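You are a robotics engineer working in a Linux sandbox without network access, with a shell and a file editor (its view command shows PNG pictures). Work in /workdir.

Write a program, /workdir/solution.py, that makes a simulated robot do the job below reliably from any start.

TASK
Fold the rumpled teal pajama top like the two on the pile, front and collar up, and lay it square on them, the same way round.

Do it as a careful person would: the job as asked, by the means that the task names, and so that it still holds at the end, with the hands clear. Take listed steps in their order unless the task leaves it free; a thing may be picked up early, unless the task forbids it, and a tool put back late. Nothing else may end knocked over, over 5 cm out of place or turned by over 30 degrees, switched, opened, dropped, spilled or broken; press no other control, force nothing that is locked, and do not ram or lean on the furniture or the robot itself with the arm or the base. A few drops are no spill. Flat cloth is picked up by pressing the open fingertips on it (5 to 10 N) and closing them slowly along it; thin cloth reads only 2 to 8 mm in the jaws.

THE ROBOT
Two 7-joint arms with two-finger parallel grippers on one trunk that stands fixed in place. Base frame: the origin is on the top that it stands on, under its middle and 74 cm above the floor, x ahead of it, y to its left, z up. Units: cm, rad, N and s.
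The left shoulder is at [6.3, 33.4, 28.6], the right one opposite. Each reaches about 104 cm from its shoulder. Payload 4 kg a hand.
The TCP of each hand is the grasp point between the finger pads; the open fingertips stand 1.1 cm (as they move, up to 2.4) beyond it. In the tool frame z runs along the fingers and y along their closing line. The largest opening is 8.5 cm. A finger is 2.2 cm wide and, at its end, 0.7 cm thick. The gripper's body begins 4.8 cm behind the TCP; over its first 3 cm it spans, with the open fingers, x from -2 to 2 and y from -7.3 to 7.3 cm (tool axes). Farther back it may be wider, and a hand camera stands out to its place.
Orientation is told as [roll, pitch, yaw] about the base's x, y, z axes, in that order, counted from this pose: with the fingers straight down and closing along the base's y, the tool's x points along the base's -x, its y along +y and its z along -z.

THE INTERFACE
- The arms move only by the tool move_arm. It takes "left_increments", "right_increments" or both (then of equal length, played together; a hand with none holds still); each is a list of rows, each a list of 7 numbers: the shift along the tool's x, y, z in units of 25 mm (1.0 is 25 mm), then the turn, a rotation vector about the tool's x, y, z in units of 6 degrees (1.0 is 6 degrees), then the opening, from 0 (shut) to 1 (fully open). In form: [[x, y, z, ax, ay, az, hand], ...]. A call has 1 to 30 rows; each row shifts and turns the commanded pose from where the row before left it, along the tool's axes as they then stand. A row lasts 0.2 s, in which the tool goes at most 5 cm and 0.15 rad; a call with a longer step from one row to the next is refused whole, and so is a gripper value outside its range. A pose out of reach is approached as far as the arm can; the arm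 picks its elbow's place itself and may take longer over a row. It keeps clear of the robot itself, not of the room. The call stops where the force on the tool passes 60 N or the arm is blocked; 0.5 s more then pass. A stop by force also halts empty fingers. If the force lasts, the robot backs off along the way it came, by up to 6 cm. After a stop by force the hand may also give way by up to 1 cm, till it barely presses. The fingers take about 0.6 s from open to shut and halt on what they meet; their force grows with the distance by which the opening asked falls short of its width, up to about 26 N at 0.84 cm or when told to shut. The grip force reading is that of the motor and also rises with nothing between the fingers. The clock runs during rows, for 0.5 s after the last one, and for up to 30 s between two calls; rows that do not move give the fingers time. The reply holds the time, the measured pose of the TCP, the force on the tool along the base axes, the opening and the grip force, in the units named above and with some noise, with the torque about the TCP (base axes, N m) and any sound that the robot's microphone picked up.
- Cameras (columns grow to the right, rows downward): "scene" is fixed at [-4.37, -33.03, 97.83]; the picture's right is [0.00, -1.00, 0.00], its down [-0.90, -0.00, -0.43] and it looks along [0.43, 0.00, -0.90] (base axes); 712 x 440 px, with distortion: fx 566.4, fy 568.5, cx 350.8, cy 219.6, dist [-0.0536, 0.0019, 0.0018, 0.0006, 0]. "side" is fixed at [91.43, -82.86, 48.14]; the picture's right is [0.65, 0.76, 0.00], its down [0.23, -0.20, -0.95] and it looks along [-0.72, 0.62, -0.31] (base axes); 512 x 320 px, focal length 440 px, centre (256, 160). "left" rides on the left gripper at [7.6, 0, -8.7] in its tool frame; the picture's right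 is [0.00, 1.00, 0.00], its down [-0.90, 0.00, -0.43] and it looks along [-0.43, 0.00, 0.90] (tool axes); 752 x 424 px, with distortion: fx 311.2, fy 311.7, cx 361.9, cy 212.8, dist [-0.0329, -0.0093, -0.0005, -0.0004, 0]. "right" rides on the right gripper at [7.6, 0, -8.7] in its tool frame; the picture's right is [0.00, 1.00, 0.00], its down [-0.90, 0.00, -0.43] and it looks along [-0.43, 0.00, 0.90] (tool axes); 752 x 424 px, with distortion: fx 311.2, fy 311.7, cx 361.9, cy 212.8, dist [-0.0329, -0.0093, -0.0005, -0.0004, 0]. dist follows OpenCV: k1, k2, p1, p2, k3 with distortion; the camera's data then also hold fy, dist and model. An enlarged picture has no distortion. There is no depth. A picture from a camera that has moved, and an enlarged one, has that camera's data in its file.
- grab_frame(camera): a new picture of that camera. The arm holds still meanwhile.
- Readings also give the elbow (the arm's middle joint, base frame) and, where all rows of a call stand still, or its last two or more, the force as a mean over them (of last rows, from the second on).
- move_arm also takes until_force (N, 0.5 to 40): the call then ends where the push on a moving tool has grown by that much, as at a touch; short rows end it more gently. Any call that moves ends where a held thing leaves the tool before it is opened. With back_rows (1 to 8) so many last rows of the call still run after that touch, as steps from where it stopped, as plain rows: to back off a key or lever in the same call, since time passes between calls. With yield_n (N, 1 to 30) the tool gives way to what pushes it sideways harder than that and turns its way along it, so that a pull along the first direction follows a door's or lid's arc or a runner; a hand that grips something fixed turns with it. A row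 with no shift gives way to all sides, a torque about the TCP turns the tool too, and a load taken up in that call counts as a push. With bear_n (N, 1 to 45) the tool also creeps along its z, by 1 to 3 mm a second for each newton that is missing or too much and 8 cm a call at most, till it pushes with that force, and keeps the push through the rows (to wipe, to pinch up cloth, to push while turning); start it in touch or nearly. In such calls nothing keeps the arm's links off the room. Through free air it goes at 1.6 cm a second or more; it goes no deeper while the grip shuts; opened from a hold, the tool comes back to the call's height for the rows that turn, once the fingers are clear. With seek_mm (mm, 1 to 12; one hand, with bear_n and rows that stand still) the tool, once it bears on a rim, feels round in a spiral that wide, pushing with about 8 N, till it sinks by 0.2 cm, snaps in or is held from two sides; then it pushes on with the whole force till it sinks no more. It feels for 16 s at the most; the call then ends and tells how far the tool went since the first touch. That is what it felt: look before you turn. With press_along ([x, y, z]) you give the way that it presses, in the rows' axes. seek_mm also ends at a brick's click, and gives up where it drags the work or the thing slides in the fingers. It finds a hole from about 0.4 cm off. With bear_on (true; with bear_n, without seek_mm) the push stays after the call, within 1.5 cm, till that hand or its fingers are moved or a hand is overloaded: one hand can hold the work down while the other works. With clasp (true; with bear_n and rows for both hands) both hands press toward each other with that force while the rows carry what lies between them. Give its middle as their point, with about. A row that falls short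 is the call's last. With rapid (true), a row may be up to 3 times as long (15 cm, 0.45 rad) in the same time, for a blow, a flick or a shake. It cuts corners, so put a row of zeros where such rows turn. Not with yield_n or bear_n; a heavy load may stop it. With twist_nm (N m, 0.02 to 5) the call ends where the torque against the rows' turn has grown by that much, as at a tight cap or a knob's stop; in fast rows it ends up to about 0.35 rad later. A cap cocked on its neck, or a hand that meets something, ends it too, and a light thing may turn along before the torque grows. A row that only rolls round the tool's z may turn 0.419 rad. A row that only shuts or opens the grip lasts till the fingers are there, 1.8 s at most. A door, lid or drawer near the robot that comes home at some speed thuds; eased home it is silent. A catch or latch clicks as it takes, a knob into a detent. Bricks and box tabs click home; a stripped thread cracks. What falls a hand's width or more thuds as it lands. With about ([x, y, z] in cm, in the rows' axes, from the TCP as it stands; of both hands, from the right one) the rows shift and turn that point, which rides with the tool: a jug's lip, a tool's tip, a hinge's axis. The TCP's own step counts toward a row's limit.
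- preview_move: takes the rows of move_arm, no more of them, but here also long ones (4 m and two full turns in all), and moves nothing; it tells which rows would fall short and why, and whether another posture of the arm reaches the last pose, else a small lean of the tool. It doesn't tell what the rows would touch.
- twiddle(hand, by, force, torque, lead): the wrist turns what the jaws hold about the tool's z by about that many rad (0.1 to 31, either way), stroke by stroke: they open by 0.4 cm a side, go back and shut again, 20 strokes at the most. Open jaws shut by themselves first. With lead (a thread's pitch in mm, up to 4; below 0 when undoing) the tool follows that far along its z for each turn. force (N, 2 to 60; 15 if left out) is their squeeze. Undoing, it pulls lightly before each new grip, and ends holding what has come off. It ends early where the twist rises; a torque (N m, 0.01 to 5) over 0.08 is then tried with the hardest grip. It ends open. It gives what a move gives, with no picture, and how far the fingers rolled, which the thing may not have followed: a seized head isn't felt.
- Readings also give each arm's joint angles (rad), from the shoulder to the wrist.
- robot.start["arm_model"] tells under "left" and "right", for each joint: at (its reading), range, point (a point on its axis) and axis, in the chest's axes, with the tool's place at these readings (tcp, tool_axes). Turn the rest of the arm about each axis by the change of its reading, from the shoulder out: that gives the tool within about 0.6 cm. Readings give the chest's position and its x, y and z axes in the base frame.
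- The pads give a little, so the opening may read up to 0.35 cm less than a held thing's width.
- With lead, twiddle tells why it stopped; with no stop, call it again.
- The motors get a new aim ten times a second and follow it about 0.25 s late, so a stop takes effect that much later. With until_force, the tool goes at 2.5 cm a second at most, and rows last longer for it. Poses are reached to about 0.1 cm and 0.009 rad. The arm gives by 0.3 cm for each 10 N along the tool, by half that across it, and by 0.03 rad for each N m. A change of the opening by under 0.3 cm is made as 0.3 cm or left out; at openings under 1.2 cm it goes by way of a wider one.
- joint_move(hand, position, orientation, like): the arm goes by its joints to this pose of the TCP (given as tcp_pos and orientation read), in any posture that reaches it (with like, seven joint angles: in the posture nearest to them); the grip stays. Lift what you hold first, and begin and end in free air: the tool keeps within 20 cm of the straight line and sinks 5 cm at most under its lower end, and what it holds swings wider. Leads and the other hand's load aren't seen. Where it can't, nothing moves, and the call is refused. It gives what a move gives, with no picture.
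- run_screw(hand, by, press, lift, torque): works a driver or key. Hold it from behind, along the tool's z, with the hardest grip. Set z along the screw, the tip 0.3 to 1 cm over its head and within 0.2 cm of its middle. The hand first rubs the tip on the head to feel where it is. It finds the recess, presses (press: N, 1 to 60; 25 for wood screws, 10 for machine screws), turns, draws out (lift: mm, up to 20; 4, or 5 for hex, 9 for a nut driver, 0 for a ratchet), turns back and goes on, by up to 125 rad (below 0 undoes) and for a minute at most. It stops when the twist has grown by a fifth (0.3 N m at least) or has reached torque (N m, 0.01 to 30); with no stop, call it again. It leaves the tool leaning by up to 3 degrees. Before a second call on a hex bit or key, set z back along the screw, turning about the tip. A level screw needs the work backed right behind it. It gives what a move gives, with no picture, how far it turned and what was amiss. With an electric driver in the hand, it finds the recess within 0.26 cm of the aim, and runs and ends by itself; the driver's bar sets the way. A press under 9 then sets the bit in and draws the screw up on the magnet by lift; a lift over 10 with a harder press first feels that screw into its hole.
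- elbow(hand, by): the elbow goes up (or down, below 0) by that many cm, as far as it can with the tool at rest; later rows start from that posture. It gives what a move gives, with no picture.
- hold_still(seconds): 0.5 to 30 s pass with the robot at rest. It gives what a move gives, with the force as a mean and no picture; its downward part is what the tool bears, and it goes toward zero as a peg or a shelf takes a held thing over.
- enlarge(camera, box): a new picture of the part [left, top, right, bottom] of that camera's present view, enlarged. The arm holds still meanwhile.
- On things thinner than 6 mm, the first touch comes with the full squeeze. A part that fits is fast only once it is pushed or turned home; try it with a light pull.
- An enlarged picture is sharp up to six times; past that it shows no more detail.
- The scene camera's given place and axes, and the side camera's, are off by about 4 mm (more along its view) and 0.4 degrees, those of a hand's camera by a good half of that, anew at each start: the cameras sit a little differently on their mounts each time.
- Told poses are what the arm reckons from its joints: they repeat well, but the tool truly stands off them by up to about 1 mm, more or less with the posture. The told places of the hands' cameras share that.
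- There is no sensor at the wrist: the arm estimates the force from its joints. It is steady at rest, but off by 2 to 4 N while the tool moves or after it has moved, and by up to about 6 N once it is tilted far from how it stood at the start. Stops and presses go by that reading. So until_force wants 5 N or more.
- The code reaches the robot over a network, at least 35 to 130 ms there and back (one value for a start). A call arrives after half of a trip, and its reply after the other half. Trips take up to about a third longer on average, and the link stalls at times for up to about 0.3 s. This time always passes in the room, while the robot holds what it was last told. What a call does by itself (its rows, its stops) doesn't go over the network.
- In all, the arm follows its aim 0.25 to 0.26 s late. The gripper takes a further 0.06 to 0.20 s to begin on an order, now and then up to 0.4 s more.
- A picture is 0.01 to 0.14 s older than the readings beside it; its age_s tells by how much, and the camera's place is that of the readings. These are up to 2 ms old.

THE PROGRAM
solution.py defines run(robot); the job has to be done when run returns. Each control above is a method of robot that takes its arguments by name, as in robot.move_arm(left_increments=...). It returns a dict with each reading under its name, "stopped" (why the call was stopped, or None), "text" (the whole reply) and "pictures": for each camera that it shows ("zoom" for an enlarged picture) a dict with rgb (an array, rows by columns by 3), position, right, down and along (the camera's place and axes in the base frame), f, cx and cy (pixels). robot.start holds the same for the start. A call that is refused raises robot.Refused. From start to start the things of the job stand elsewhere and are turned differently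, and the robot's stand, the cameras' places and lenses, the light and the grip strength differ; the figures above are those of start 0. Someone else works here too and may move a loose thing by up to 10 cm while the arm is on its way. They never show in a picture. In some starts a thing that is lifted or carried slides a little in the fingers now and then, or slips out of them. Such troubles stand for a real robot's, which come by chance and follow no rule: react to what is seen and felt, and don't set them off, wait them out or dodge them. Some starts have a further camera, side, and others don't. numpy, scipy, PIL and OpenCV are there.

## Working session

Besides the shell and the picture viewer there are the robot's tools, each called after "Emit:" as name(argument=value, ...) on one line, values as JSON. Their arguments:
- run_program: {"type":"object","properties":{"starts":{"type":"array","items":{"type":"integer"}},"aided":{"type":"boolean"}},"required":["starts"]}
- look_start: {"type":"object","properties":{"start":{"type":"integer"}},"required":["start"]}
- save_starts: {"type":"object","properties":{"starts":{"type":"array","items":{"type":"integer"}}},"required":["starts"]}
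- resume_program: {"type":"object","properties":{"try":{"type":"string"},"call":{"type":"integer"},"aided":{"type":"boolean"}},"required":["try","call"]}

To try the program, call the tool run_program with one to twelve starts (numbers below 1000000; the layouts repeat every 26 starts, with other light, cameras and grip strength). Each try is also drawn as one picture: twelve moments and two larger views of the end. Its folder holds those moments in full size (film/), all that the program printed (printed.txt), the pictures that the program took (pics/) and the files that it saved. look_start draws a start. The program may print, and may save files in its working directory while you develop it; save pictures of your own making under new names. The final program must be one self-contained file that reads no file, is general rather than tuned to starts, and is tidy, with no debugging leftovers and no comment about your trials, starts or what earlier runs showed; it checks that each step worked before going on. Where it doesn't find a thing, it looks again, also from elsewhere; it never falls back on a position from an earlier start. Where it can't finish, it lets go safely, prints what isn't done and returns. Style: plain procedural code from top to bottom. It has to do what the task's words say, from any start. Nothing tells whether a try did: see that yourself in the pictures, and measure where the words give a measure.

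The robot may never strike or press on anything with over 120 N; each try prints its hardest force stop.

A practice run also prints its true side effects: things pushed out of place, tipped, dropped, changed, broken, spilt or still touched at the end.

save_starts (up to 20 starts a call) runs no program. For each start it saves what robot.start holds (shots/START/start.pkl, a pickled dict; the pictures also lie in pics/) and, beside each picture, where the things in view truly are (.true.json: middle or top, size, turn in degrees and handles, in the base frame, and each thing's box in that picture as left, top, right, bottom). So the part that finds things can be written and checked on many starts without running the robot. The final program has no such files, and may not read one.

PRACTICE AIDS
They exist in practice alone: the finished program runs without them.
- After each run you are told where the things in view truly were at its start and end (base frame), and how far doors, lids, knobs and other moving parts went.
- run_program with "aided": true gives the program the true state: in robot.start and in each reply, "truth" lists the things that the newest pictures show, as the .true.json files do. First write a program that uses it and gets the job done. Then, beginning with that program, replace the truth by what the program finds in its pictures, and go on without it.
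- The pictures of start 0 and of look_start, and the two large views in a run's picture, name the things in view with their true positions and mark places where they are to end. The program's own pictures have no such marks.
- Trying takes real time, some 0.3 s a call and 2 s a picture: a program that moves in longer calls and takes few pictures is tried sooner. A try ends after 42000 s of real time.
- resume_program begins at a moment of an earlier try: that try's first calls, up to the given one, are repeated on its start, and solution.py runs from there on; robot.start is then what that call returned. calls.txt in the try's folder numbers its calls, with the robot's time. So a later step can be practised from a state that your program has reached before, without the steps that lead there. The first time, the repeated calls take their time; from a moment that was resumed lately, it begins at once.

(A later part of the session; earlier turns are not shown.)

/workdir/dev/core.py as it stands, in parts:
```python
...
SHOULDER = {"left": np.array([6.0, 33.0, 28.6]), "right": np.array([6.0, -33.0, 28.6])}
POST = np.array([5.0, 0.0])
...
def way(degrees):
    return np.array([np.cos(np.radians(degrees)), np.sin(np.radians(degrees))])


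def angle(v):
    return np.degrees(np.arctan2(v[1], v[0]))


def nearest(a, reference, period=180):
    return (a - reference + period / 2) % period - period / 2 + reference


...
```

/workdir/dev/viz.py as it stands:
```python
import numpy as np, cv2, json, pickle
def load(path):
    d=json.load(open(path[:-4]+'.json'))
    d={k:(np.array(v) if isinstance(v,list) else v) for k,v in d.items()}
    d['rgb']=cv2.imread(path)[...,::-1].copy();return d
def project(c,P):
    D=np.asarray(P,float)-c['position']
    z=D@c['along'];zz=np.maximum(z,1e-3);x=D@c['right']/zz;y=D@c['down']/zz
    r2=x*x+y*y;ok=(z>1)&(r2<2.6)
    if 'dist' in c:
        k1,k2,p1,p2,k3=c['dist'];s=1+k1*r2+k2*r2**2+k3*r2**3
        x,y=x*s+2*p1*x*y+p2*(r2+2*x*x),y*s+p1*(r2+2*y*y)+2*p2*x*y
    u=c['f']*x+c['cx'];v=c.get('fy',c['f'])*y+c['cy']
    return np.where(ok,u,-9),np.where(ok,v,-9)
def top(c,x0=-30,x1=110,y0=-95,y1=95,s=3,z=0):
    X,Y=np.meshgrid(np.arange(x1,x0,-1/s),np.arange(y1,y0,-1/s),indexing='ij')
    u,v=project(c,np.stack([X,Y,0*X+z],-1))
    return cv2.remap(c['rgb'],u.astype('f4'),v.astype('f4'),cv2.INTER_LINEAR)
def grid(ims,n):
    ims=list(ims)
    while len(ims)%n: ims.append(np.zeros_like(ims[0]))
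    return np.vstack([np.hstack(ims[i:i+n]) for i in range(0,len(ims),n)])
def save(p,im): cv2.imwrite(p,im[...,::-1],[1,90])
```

View /tmp/a.jpg

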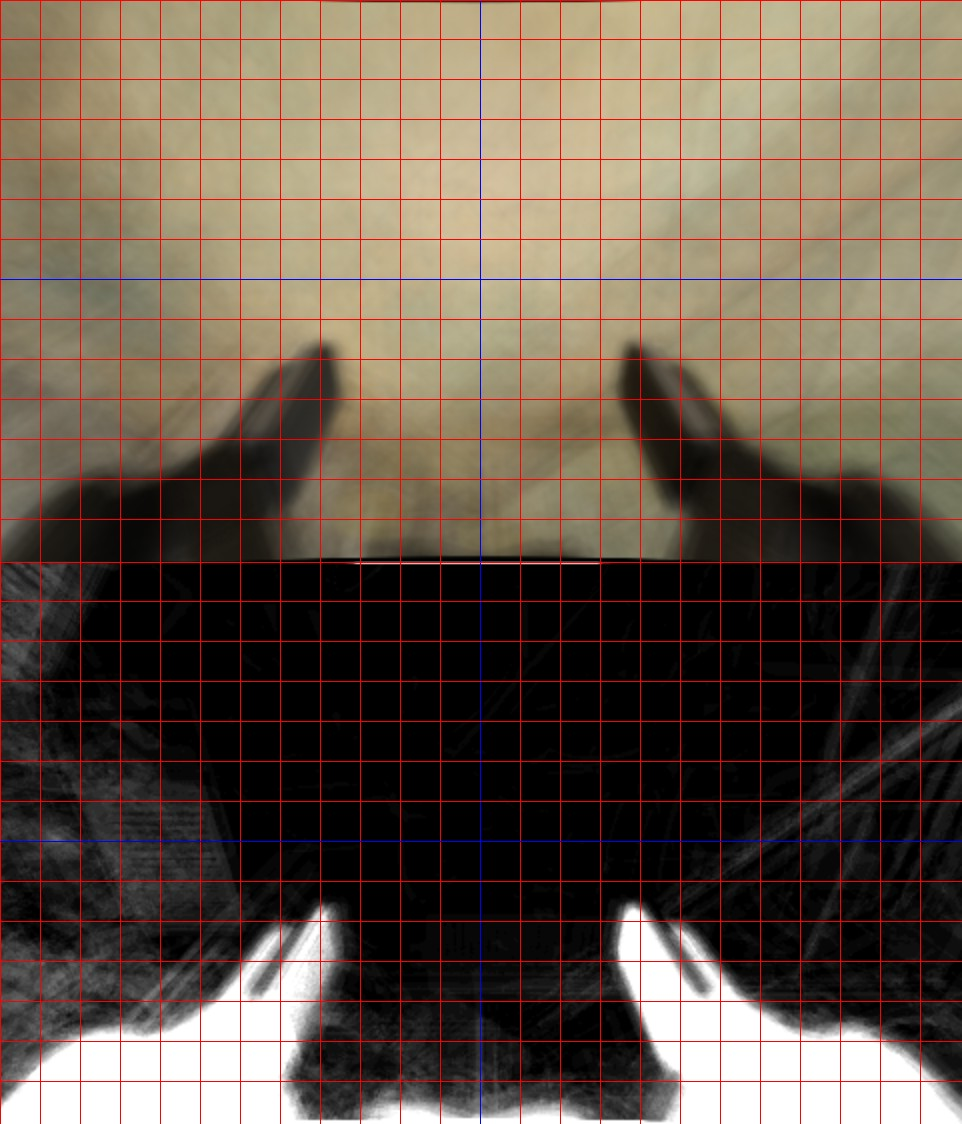

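```bash
cd /workdir/dev; cat > see.py <<'E'
from core import *
from scipy import ndimage
from scipy.optimize import least_squares
#---
SCALE, ORIGIN = 3, np.array([-60.0, -110.0])
GRID = np.stack(np.mgrid[0:540, 0:660], -1) / SCALE + ORIGIN
PILE_TOP, PILE_SEEN, FOLDED = 4.2, (17.7, 21.3), (18.9, 22.9)


def at(frame, points):
    """Base coordinates of points [across, along] of a frame [x, y, heading]."""
    return frame[:2] + np.asarray(points, float) @ [way(frame[2] - 90), way(frame[2])]


def within(frame, points):
    return (points - frame[:2]) @ np.transpose([way(frame[2] - 90), way(frame[2])])


def line(corners, step=1.0):
    corners = np.asarray(corners, float)
    legs = [np.linspace(a, b, int(norm(b - a) / step) + 2)[:-1] for a, b in zip(corners, corners[1:])]
    return np.vstack(legs + [corners[-1:]])


def box(width, length):
    return np.array([[-1, -1], [1, -1], [1, 1], [-1, 1], [-1, -1]]) * [width / 2, length / 2]


def sample(field, points):
    return ndimage.map_coordinates(field, np.moveaxis((points - ORIGIN) * SCALE, -1, 0), order=1, mode="nearest")


def paint(corners):
    cells = np.round((corners - ORIGIN)[:, ::-1] * SCALE * 8).astype(np.int32)
    return cv2.fillPoly(np.zeros(GRID.shape[:2], np.uint8), [cells], 1, shift=3) > 0


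def distance(mask):
    """How far each cell is outside the mask, in cm; below zero inside it."""
    outside, inside = (cv2.distanceTransform(m.astype(np.uint8), cv2.DIST_L2, 5) for m in (~mask, mask))
    return np.clip(np.where(mask, 0.5 - inside, outside - 0.5) / SCALE, -300, 300)


def grow(mask, cm):
    return distance(mask) < cm


def blur(field, cm):
    return cv2.GaussianBlur(field.astype(np.float32), (0, 0), cm * SCALE)


def largest(mask):
    labels, count = ndimage.label(mask)
    return ndimage.binary_fill_holes(labels == np.argmax(np.bincount(labels[mask]))) if count else mask


def outline(mask):
    contours, _ = cv2.findContours(mask.astype(np.uint8), cv2.RETR_EXTERNAL, cv2.CHAIN_APPROX_NONE)
    return max(contours, key=len)[:, 0, ::-1] / SCALE + ORIGIN


def overhead(picture, z):
    """A hand's picture redrawn from above for things at height z, and how steeply it sees each cell (0: not at all)."""
    ray = np.dstack([GRID, np.full(GRID.shape[:2], z)]) - picture["position"]
    depth = np.maximum(ray @ picture["along"], 1)
    x, y = ray @ picture["right"] / depth, ray @ picture["down"] / depth
    k1, k2, p1, p2, k3 = picture.get("dist", np.zeros(5))
    r = x * x + y * y
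    bend = 1 + r * (k1 + r * (k2 + r * k3))
    u = picture["cx"] + picture["f"] * (x * bend + 2 * p1 * x * y + p2 * (r + 2 * x * x))
    v = picture["cy"] + picture.get("fy", picture["f"]) * (y * bend + 2 * p2 * x * y + p1 * (r + 2 * y * y))
    rows, columns = picture["rgb"].shape[:2]
    past_fingers = y < np.interp(abs(x), [0.29, 0.31, 0.47, 0.7], [0.6, 0.12, 0.12, 0.4])
    seen = past_fingers & (r < 2) & (u > 2) & (u < columns - 3) & (v > 2) & (v < rows - 3)
    seen &= blockers_clear(picture["position"])
    rgb = cv2.remap(picture["rgb"], u.astype(np.float32), v.astype(np.float32), cv2.INTER_LINEAR)
    return np.log(rgb.astype(np.float32) + 4), seen * -ray[..., 2] / norm(ray, axis=2)


def blockers_clear(eye):
    """The cells that are not hidden from the eye by the robot's post or the feet of its arms."""
    clear = True
    for foot in (POST, *(shoulder[:2] for shoulder in SHOULDER.values())):
        ray = GRID - eye[:2]
        part = np.clip(ray @ (foot - eye[:2]) / (np.sum(ray * ray, 2) + 1e-6), 0, 1)
        clear = clear & (norm(eye[:2] + part[..., None] * ray - foot, axis=2) > 6)
    return clear


def is_teal(colour):
    red, green, blue = np.moveaxis(colour, -1, 0)
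    return (green > red + 0.1) & (blue > red) & (green > blue - 0.25) & (green > 3.2)


def best_run(values):
    total = np.concatenate([[0], np.cumsum(values)])
    last = np.argmax(total - np.minimum.accumulate(total))
    return slice(np.argmin(total[:last + 1]), last)


def find_table(pictures):
    """The rectangle that best holds the smooth, wood-coloured cells."""
    votes = np.zeros(GRID.shape[:2])
    for picture in pictures:
        colour, steep = overhead(picture, 0)
        grey = colour.mean(2)
        rough = blur(abs(blur(grey, 0.35) - blur(grey, 1.0)), 1.2)
        red, blue = blur(colour[..., 0] - colour[..., 1], 0.5), blur(colour[..., 2] - colour[..., 1], 0.5)
        wood = (rough < 0.017) & (red > -0.04) & (red < 0.4) & (blue < -0.1) & (blue > -0.8) & (grey > 4)
        votes += np.where(wood | is_teal(colour), 1, -1) * (steep > 0.55)
    votes = np.sign(votes[::3, ::3]).ravel()
    best = None
    for heading in range(90):
        frame = np.array([0, 0, heading])
        cells = np.histogram2d(*within(frame, GRID[::3, ::3].reshape(-1, 2)).T, 340, [[-170, 170]] * 2, weights=votes)[0]
        along = slice(170, 200)
        for _ in range(3):
            across = best_run(cells[:, along].sum(1))
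            along = best_run(cells[across].sum(0))
        if best is None or cells[across, along].sum() > best[0]:
            a, b = [across.start - 170, across.stop - 170], [along.start - 170, along.stop - 170]
            best = cells[across, along].sum(), at(frame, [[a[i], b[j]] for i, j in ((0, 0), (1, 0), (1, 1), (0, 1))])
    find_table.votes=votes
    return best[1]
E
cat > t3.py <<'E'
import glob,pickle,time
from see import *
import viz
ims=[]
for s in (0,10,1,2,14,5,4,23,24,15,25,6):
    pics=[pickle.load(open(f,'rb'))[0] for f in sorted(glob.glob(f'/workdir/runs/017_start{s}/p0[1-6]*.pkl'))]
    P=pickle.load(open(f'/workdir/runs/017_start{s}/pile.pkl','rb'))
    t=time.time();T=find_table(pics);t=time.time()-t
    v=find_table.votes.reshape(180,220);im=np.repeat(((v+1)*127).astype('u1')[...,None],3,2);im=cv2.resize(im,None,fx=2,fy=2,interpolation=0)
    cv2.polylines(im,[((T-ORIGIN)[:,::-1]*2).astype('i4')],True,(255,0,0),1)
    if P:
        F=np.array([*P['centre'][:2],P['yaw']+90]);print(s,round(t,1),np.sort(within(F,T),0)[[0,-1]].round(1).tolist())
        cv2.polylines(im,[((at(F,[[12,-18.6],[-68,-18.6],[-68,130],[12,130]])-ORIGIN)[:,::-1]*2).astype('i4')],True,(0,200,0),1)
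    ims.append(im[::-1,::-1])
viz.save('/tmp/a.jpg',viz.grid(ims,4))
E
python t3.py
```

```text
0 0.7 [[-63.7, -15.9], [12.1, 124.5]]
10 0.7 [[-42.6, 13.2], [12.2, 122.9]]
1 0.7 [[-63.6, -15.5], [10.8, 112.9]]
2 0.7 [[-41.5, 13.2], [10.4, 65.0]]
14 0.7 [[-64.9, -15.6], [12.1, 74.9]]
5 0.7 [[-61.2, -18.2], [25.0, 93.6]]
4 0.7 [[-64.4, -16.6], [5.1, 94.6]]
23 0.7 [[-61.0, -21.9], [23.5, 76.1]]
24 0.7 [[-64.4, -16.5], [1.7, 65.7]]
15 0.7 [[-64.1, -15.2], [0.8, 122.7]]
25 0.7 [[-65.6, -22.8], [67.8, 221.0]]
6 0.7 [[-65.2, -17.1], [6.9, 124.2]]
```

View /tmp/a.jpg

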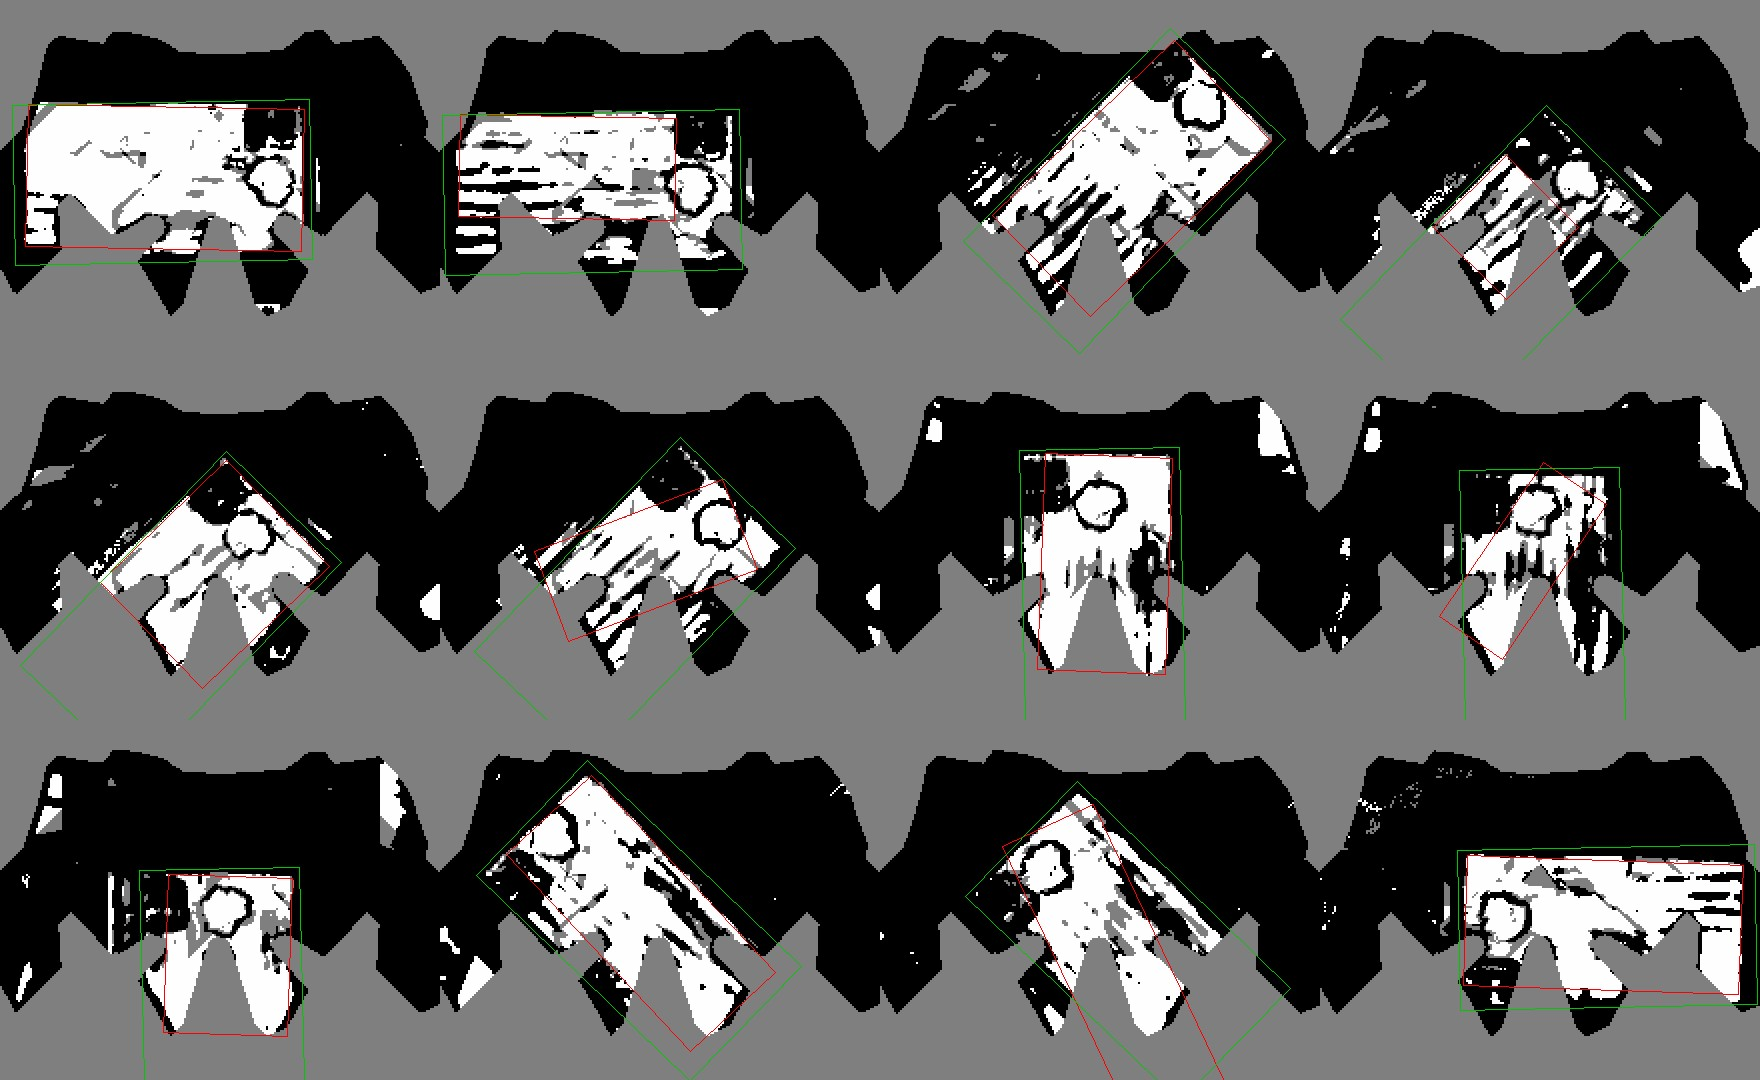

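```bash
cd /workdir/dev; python - <<'E'
s=open('see.py').read()
a=s.index("        grey = colour.mean(2)\n");b=s.index("    votes = np.sign")
s=s[:a]+'''        red, blue = blur(colour[..., 0] - colour[..., 1], 0.5), blur(colour[..., 2] - colour[..., 1], 0.5)
        gx, gy = np.gradient(blur(colour[..., 1], 0.4), 1 / SCALE)
        xx, xy, yy = blur(gx * gx, 1), blur(gx * gy, 1), blur(gy * gy, 1)
        mottle = (xx + yy - np.hypot(xx - yy, 2 * xy)) / 2
        wood = (mottle < TH**2) & (red > -0.04) & (red < 0.45) & (blue < -0.12) & (blue > -0.8) & (colour[..., 1] > 4)
        votes += np.where(wood | grow(is_teal(colour), 2.5), 1.5, -1) * (steep > 0.55)
'''+s[b:]
s=s.replace("def best_run","TH=.018\ndef best_run")
s=s.replace("votes = np.sign(votes[::3, ::3]).ravel()","votes = np.clip(2 * votes[::3, ::3], -1, 2).ravel()")
open('see.py','w').write(s)
E
sed -i 's/((v+1)\*127)/((v+1)*85)/' t3.py; python t3.py
```

```text
0 0.8 [[-65.0, -15.8], [13.4, 123.5]]
10 0.7 [[-66.0, -15.8], [14.4, 122.5]]
1 0.7 [[-68.3, -18.0], [25.6, 120.4]]
2 0.8 [[-74.7, -24.2], [33.6, 113.4]]
14 0.7 [[-81.5, -29.0], [40.7, 119.0]]
5 0.7 [[-85.0, -28.9], [37.6, 118.3]]
4 0.7 [[-67.0, -15.8], [14.2, 227.5]]
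23 0.7 [[-66.0, -15.8], [14.1, 217.5]]
24 0.7 [[-67.0, -16.1], [31.7, 197.5]]
15 0.7 [[-67.6, -16.4], [14.1, 123.2]]
25 0.7 [[-67.0, -15.7], [6.0, 99.5]]
6 0.7 [[-67.9, -14.7], [9.4, 123.6]]
```

View /tmp/a.jpg

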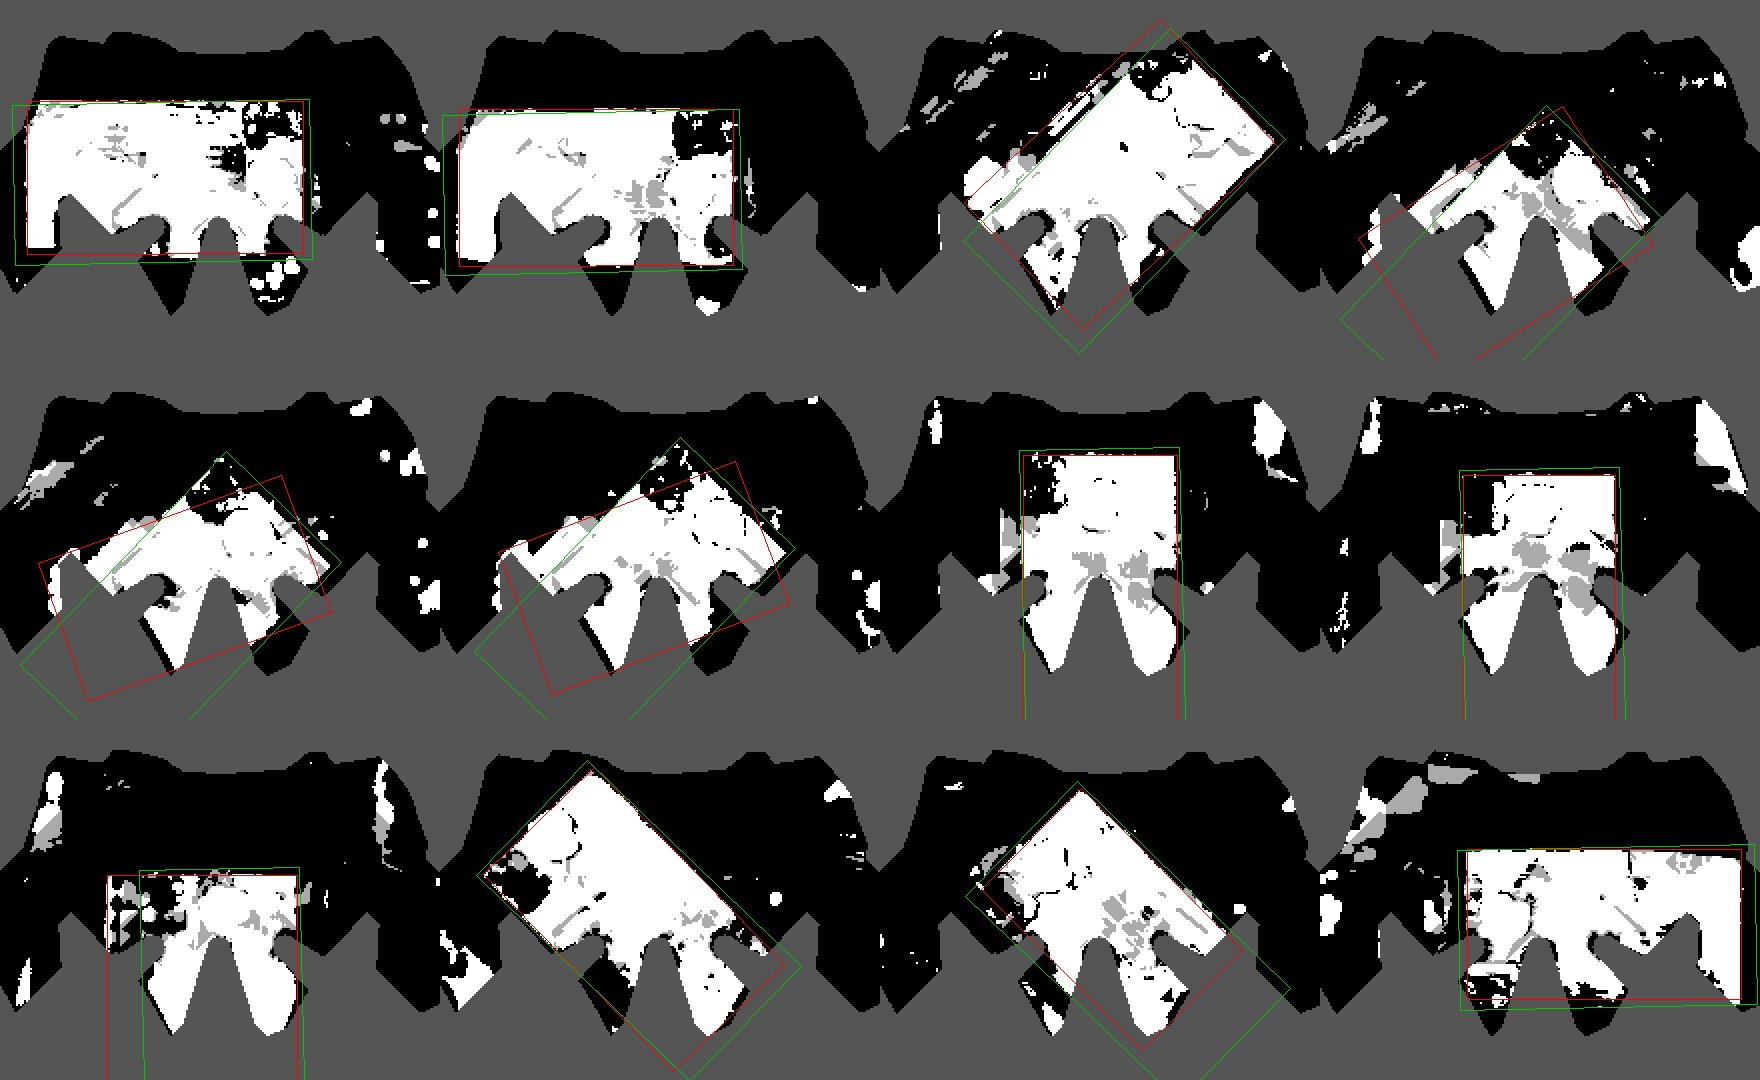

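```bash
cd /workdir/dev; cat > t4.py <<'E'
import glob,pickle,time
from see import *
import viz
import matplotlib;matplotlib.use('Agg')
E
python t4.py 2>&1 | tail -1; cat > t4.py <<'E'
import glob,pickle,time
from see import *
import viz
np.set_printoptions(suppress=True,linewidth=200,precision=3)
ims=[]
for s in (0,10,1,2,14,5,4,23,24,15,25,6):
    P=pickle.load(open(f'/workdir/runs/017_start{s}/pile.pkl','rb'));F=np.array([*P['centre'][:2],P['yaw']+89])
    D=distance(paint(at(F,[[12,-18.6],[-68,-18.6],[-68,130],[12,130]])));obj=grow(paint(at(F,box(19,23))),4)
    for k,f in enumerate(sorted(glob.glob(f'/workdir/runs/017_start{s}/p0[1-6]*.pkl'))):
        c,T=pickle.load(open(f,'rb'));colour,steep=overhead(c,0)
        red, blue = blur(colour[..., 0] - colour[..., 1], 0.5), blur(colour[..., 2] - colour[..., 1], 0.5)
        gx, gy = np.gradient(blur(colour[..., 1], 0.4), 1 / SCALE)
        xx, xy, yy = blur(gx * gx, 1), blur(gx * gy, 1), blur(gy * gy, 1)
        m=np.sqrt(np.maximum((xx + yy - np.hypot(xx - yy, 2 * xy)) / 2,0));g=colour[...,1]
        tab=(D<-3)&(steep>.55)&~obj&~grow(red<-.2,4);out=(D>2)&(steep>.55)
        q=lambda a,k,p=(3,50,97):np.percentile(a[k],p) if k.sum()>300 else '-'
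        fp=out&(m<.018)&(red>-.04)&(blue<-.12)&(g>4)&(D<25)
        if s in(0,1,2,14,5,23,24) and k<5: print(s,k,'T m',q(m,tab,(50,95)),'r',q(red,tab),'b',q(blue,tab),'g',q(g,tab),'| floor m',q(m,out&(red>.05),(5,50)),'| fp',fp.sum()//9,q(red,fp,50),q(blue,fp,(10,50)),q(g,fp,(50,90)))
E
python t4.py
```

```text
ModuleNotFoundError: No module named 'matplotlib'
0 0 T m [0.005 0.04 ] r [0.066 0.085 0.122] b [-0.264 -0.162 -0.117] g [5.187 5.384 5.464] | floor m [0.024 0.076] | fp 31 - - -
0 1 T m [0.011 0.027] r [0.008 0.051 0.071] b [-0.189 -0.155 -0.122] g [5.451 5.501 5.553] | floor m [0.044 0.074] | fp 39 0.06788815 [-0.233 -0.167] [4.804 4.828]
0 2 T m [0.005 0.02 ] r [0.066 0.081 0.101] b [-0.204 -0.156 -0.11 ] g [5.308 5.384 5.447] | floor m [0.05  0.073] | fp 0 - - -
0 3 T m [0.005 0.022] r [0.067 0.085 0.121] b [-0.268 -0.155 -0.108] g [5.231 5.366 5.425] | floor m [0.03  0.091] | fp 22 - - -
0 4 T m [0.003 0.032] r [0.038 0.054 0.072] b [-0.193 -0.15  -0.114] g [5.366 5.442 5.485] | floor m [0.049 0.077] | fp 0 - - -
1 0 T m [0.003 0.005] r [0.093 0.103 0.122] b [-0.408 -0.352 -0.318] g [5.293 5.366 5.407] | floor m [0.045 0.07 ] | fp 125 0.0010695172 [-0.19  -0.158] [4.844 5.017]
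1 1 T m [0.005 0.018] r [0.072 0.099 0.129] b [-0.332 -0.22  -0.13 ] g [5.263 5.338 5.398] | floor m [0.041 0.071] | fp 0 - - -
1 2 T m [0.003 0.02 ] r [0.072 0.095 0.115] b [-0.377 -0.316 -0.232] g [5.288 5.375 5.438] | floor m [0.046 0.071] | fp 92 0.0030424045 [-0.215 -0.176] [4.691 4.934]
1 3 T m [0.005 0.034] r [0.071 0.105 0.168] b [-0.459 -0.346 -0.21 ] g [5.088 5.328 5.429] | floor m [0.028 0.076] | fp 37 0.55456936 [-1.126 -1.093] [4.205 4.29 ]
1 4 T m [0.007 0.032] r [0.088 0.11  0.202] b [-0.427 -0.266 -0.186] g [4.89  5.273 5.338] | floor m [0.037 0.079] | fp 18 - - -
2 0 T m [0.004 0.006] r [0.07  0.083 0.095] b [-0.289 -0.25  -0.208] g [5.268 5.308 5.352] | floor m [0.049 0.078] | fp 50 0.004648901 [-0.286 -0.153] [4.796 5.118]
2 1 T m [0.005 0.03 ] r [0.126 0.146 0.171] b [-0.407 -0.34  -0.274] g [5.209 5.283 5.338] | floor m [0.023 0.079] | fp 83 0.212392 [-0.435 -0.389] [4.369 4.419]
2 2 T m [0.004 0.018] r [0.076 0.091 0.115] b [-0.334 -0.272 -0.227] g [5.333 5.416 5.455] | floor m [0.053 0.079] | fp 1 - - -
2 3 T m [0.007 0.04 ] r [0.08  0.114 0.177] b [-0.422 -0.329 -0.225] g [5.03  5.236 5.357] | floor m [0.045 0.084] | fp 0 - - -
2 4 T m [0.016 0.038] r [0.109 0.138 0.189] b [-0.441 -0.304 -0.225] g [5.051 5.209 5.308] | floor m [0.023 0.079] | fp 37 0.08490613 [-0.385 -0.148] [4.984 5.03 ]
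14 0 T m [0.006 0.01 ] r [0.039 0.07  0.082] b [-0.187 -0.162 -0.143] g [5.283 5.416 5.521] | floor m [0.043 0.068] | fp 0 - - -
14 1 T m [0.006 0.017] r [0.052 0.067 0.085] b [-0.296 -0.232 -0.185] g [5.252 5.318 5.371] | floor m [0.04  0.078] | fp 38 0.09244698 [-0.309 -0.24 ] [4.654 4.7  ]
14 2 T m [0.004 0.009] r [-0.     0.083  0.104] b [-0.296 -0.203 -0.113] g [5.273 5.371 5.557] | floor m [0.05  0.074] | fp 0 - - -
14 3 T m [0.004 0.03 ] r [-0.     0.073  0.142] b [-0.361 -0.215 -0.135] g [5.22  5.434 5.557] | floor m [0.036 0.078] | fp 1 - - -
14 4 T m [0.007 0.027] r [0.032 0.066 0.099] b [-0.335 -0.237 -0.133] g [5.198 5.328 5.468] | floor m [0.052 0.08 ] | fp 0 - - -
5 0 T m [0.003 0.006] r [0.07  0.084 0.1  ] b [-0.273 -0.224 -0.186] g [5.366 5.421 5.472] | floor m [0.048 0.074] | fp 0 - - -
5 1 T m [0.004 0.022] r [0.063 0.086 0.109] b [-0.33  -0.256 -0.171] g [5.361 5.429 5.489] | floor m [0.038 0.075] | fp 36 0.08172752 [-0.262 -0.222] [4.727 4.787]
5 2 T m [0.003 0.022] r [0.073 0.088 0.109] b [-0.3   -0.238 -0.192] g [5.333 5.398 5.442] | floor m [0.053 0.076] | fp 0 - - -
5 3 T m [0.005 0.031] r [0.065 0.093 0.146] b [-0.363 -0.254 -0.153] g [5.153 5.375 5.455] | floor m [0.046 0.079] | fp 0 - - -
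5 4 T m [0.005 0.023] r [0.034 0.079 0.144] b [-0.36  -0.234 -0.186] g [5.209 5.468 5.525] | floor m [0.053 0.078] | fp 0 - - -
23 0 T m [0.004 0.026] r [0.071 0.086 0.116] b [-0.354 -0.279 -0.232] g [5.263 5.338 5.371] | floor m [0.05  0.076] | fp 14 - - -
23 1 T m [0.014 0.132] r [0.087 0.102 0.128] b [-0.351 -0.287 -0.231] g [5.204 5.268 5.308] | floor m [0.044 0.083] | fp 1 - - -
23 2 T m [0.005 0.016] r [0.084 0.107 0.132] b [-0.395 -0.332 -0.262] g [5.193 5.278 5.352] | floor m [0.023 0.08 ] | fp 0 - - -
23 3 T m [0.008 0.034] r [0.068 0.114 0.182] b [-0.439 -0.355 -0.191] g [4.942 5.204 5.361] | floor m [0.02  0.083] | fp 7 - - -
23 4 T m [0.006 0.036] r [0.089 0.117 0.146] b [-0.424 -0.344 -0.238] g [5.142 5.242 5.338] | floor m [0.043 0.081] | fp 0 - - -
24 0 T m - r - b - g - | floor m [0.04  0.065] | fp 209 0.01254749 [-0.16  -0.137] [4.913 5.252]
24 1 T m [0.003 0.005] r [0.048 0.06  0.077] b [-0.2   -0.157 -0.132] g [5.394 5.447 5.493] | floor m [0.036 0.068] | fp 57 0.09343805 [-0.947 -0.214] [4.82  5.075]
24 2 T m [0.003 0.02 ] r [0.064 0.074 0.092] b [-0.265 -0.223 -0.196] g [5.371 5.416 5.447] | floor m [0.024 0.069] | fp 58 0.04965937 [-0.244 -0.214] [4.942 5.094]
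24 3 T m [0.004 0.024] r [0.05  0.086 0.129] b [-0.36  -0.26  -0.149] g [5.22  5.398 5.492] | floor m [0.017 0.072] | fp 20 - - -
24 4 T m [0.003 0.028] r [0.05  0.065 0.083] b [-0.241 -0.186 -0.149] g [5.328 5.384 5.447] | floor m [0.031 0.07 ] | fp 32 - - -
```

```bash
cd /workdir/dev; python - <<'E'
s=open('see.py').read()
a=s.index("        wood = (mottle");b=s.index("    votes = np.clip")
s=s[:a]+'''        wood = (mottle < 0.028**2) & (red > -0.02) & (red < 0.45) & (blue < -0.06) & (blue > -0.8) & (steep > 0.55)
        light.append(np.where(wood, colour[..., 1], 0))
        cloth = grow(blur(is_teal(colour) & (red < -0.25), 2) > 0.6, 4)
        seen.append((steep > 0.55) & ~cloth)
    light = np.array(light)
    votes = np.sum(np.where(light > np.percentile(light[light > 0], 70) - 0.42, 1.5, -1) * seen, 0)
'''+s[b:]
s=s.replace("TH=.018\n","").replace("    votes = np.zeros(GRID.shape[:2])\n","    light, seen = [], []\n")
s=s.replace("np.clip(2 * votes[::3, ::3], -1, 2)","np.clip(2 * votes[::3, ::3], -1, 1.5)")
open('see.py','w').write(s)
E
python t3.py
```

```text
0 0.8 [[-66.0, -17.8], [14.5, 124.5]]
10 0.7 [[-66.0, -17.8], [15.4, 123.5]]
1 0.7 [[-67.7, -17.7], [15.0, 121.0]]
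2 0.7 [[-67.6, -17.5], [15.8, 72.6]]
14 0.7 [[-67.9, -18.6], [15.9, 78.4]]
5 0.7 [[-68.1, -16.7], [14.4, 87.0]]
4 0.8 [[-67.0, -17.8], [15.2, 227.5]]
23 0.8 [[-67.0, -16.8], [15.1, 217.5]]
24 0.7 [[-67.0, -18.8], [12.7, 197.5]]
15 0.7 [[-67.7, -17.4], [15.2, 125.2]]
25 0.7 [[-68.0, -17.9], [13.0, 100.5]]
6 0.7 [[-68.0, -15.8], [12.5, 124.6]]
```

View /tmp/a.jpg

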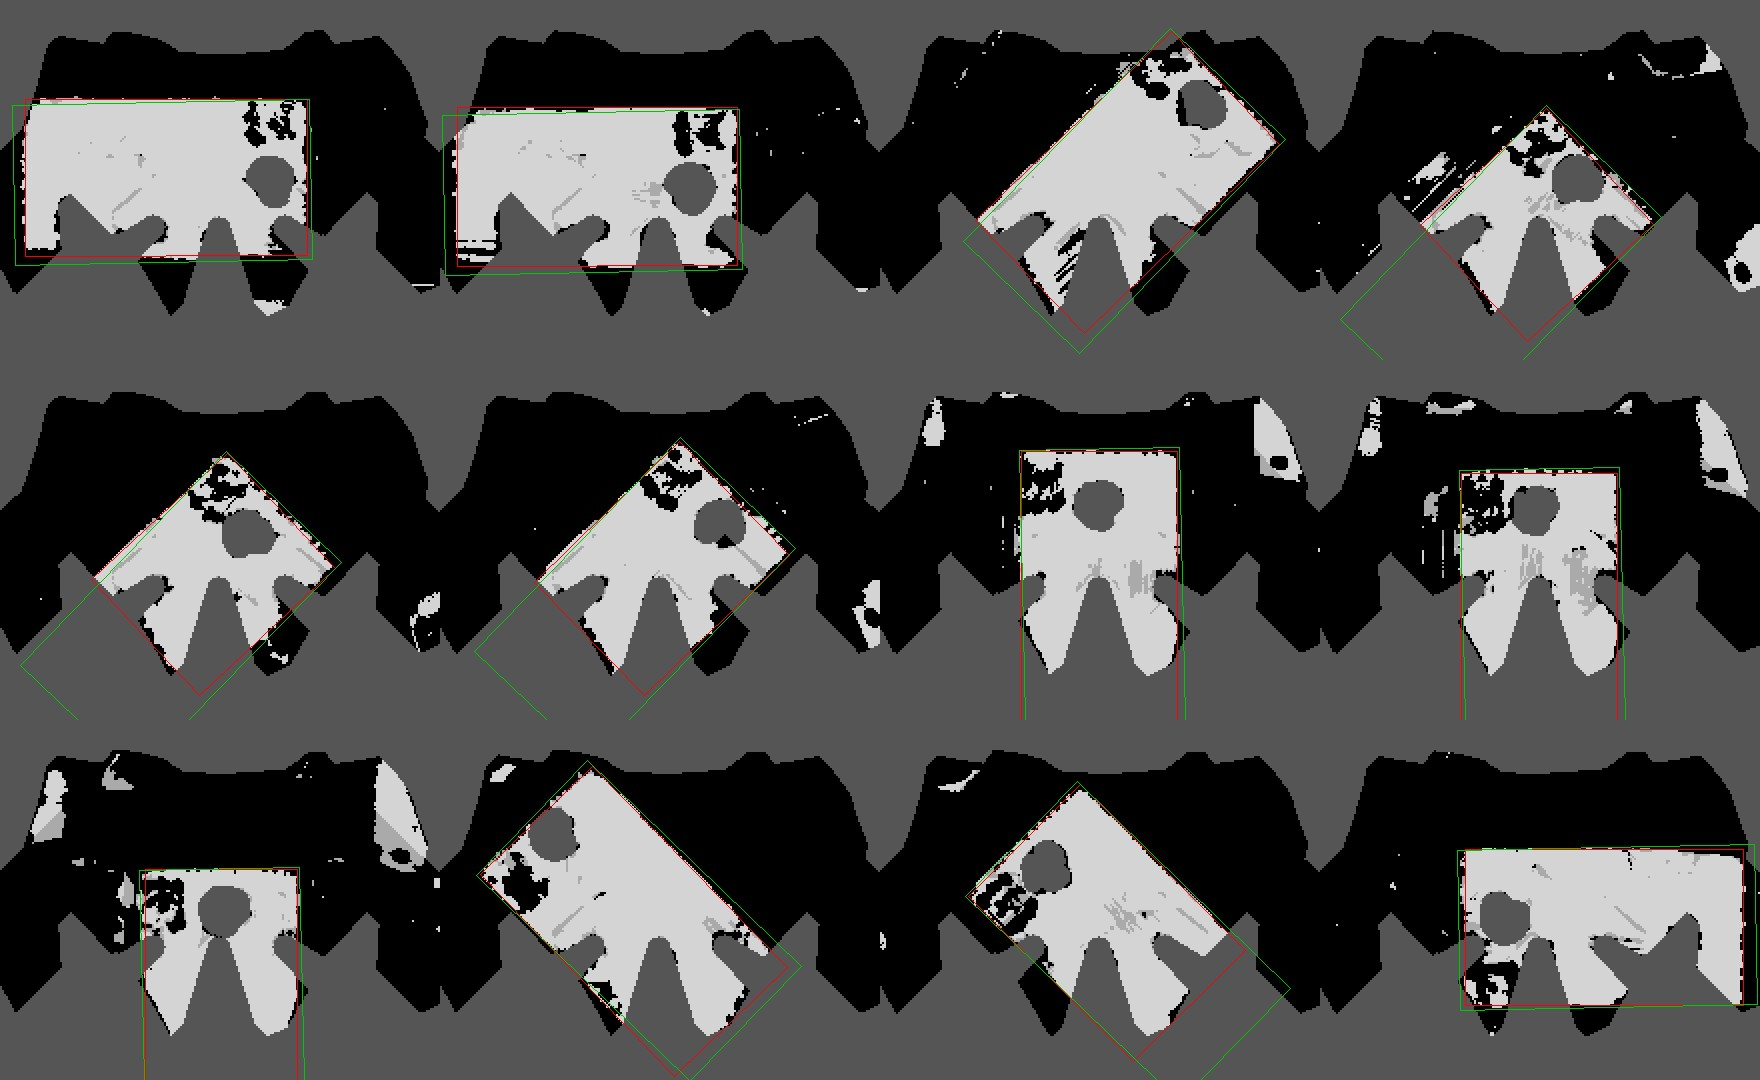

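```bash
cd /workdir/dev; python - <<'E'
s=open('see.py').read()
s=s.replace("return slice(np.argmin(total[:last + 1]), last)","return slice(last - np.argmin(total[last::-1]), last)")
s=s.replace("    find_table.votes=votes\n    return best[1]\n","    return grow(paint(best[1]), 0.5)\n")
s+='''

def fit(field, shape, guess):
    """The frame that lays the shape's points best on the zero line of a distance field."""
    return least_squares(lambda frame: sample(field, at(frame, shape)), guess, loss="cauchy", f_scale=0.8, x_scale=[1, 1, 4]).x


def misfit(field, shape, frame):
    return np.minimum(abs(sample(field, at(frame, shape))), 4).mean()


def redness(picture, table):
    """How much redder than the wood each cell on the table is at the pile's height; nan where it is not seen."""
    colour, steep = overhead(picture, PILE_TOP - 0.4)
    red = blur(colour[..., 0] - colour[..., 1], 0.3)
    seen = (steep > 0.55) & table
    wood = red[seen & (red > -0.05)]
    return np.where(seen, red - np.median(wood) if len(wood) > 3000 else 0, np.nan)


def spot_pile(pictures, table, ruled_out):
    red = np.array([redness(picture, table) for picture in pictures])
    red = np.nansum(np.clip(red, 0, 0.15), 0) / np.maximum(np.isfinite(red).sum(0), 1)
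    return GRID.reshape(-1, 2)[np.argmax(blur(red, 5) * ~ruled_out)]


def find_pile(picture, table, near):
    """The frame of the pile's upper top, heading toward its collar; None if it isn't plainly there."""
    red = redness(picture, table)
    away = norm(GRID - near, axis=2)
    inner, outer = red[(away < 11) & (red > -0.15)], red[(away > 17) & (away < 28) & (red > -0.15)]
    if min(len(inner), len(outer)) < 500:
        return None
    orange = red > (np.percentile(inner, 80) + np.median(outer)) / 2
    top = largest(grow(~grow(~orange, 0.8), 0.8) & (away < 28))
    top = largest(~grow(~grow(top, 2.5), 2.5))
    whale = largest(~grow(~(top & ~orange), 1))
    if not 250 < top.sum() / SCALE**2 < 480 or whale.sum() / SCALE**2 < 8:
        return None
    middle, field, shape = GRID[top].mean(0), distance(top), line(box(*PILE_SEEN))
    heading = angle(middle - GRID[whale].mean(0))
    frame = min((fit(field, shape, [*middle, heading + turn]) for turn in (-15, 15)), key=lambda f: misfit(field, shape, f))
    find_pile.dbg=(top,whale,misfit(field, shape, frame),heading,orange)
    return frame if misfit(field, shape, frame) < 0.8 and abs(frame[2] - heading) < 40 else None
'''
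open('see.py','w').write(s)
E
cat > t5.py <<'E'
import glob,pickle,time
from see import *
import viz
np.set_printoptions(suppress=True,linewidth=200,precision=2)
ims=[];W={}
for s in (0,10,1,2,14,5,4,23,24,15,25,6):
    pics=[pickle.load(open(f,'rb'))[0] for f in sorted(glob.glob(f'/workdir/runs/017_start{s}/p*.pkl'))]
    P=pickle.load(open(f'/workdir/runs/017_start{s}/pile.pkl','rb'));F=np.array([*P['centre'][:2],P['yaw']+90])
    T=find_table(pics[:6]);t=time.time();g=spot_pile(pics[:6],T,T&False);f=find_pile(pics[-1],T,g);t=time.time()-t
    top,whale,m,h,orange=find_pile.dbg;W[s]=(T,F)
    print(s,round(t,1),'spot',within(F,g),'fit',None if f is None else (within(F,f[:2]),round(nearest(f[2]-F[2],0,360),1)),round(m,2),round(nearest(h-F[2],0,360)),top.sum()/9,whale.sum()/9)
    im=np.clip(np.exp(overhead(pics[-1],3.8)[0])-4,0,255).astype('u1');i,j=((F[:2]-ORIGIN)*3).astype(int)
    im2=np.dstack([orange*255,top*128,whale*255]).astype('u1')
    c=lambda a:cv2.resize(a[i-55:i+55,j-55:j+55][::-1,::-1],None,fx=2.5,fy=2.5)
    ims+=[c(im),c(im2)]
pickle.dump(W,open('worlds.pkl','wb'))
viz.save('/tmp/a.jpg',viz.grid(ims,6))
E
python t5.py
```

```text
Traceback (most recent call last):
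  File "/workdir/dev/t5.py", line 7, in <module>
    pics=[pickle.load(open(f,'rb'))[0] for f in sorted(glob.glob(f'/workdir/runs/017_start{s}/p*.pkl'))]
          ~~~~~~~~~~~~~~~~~~~~~~~~~^^^
KeyError: 0
```

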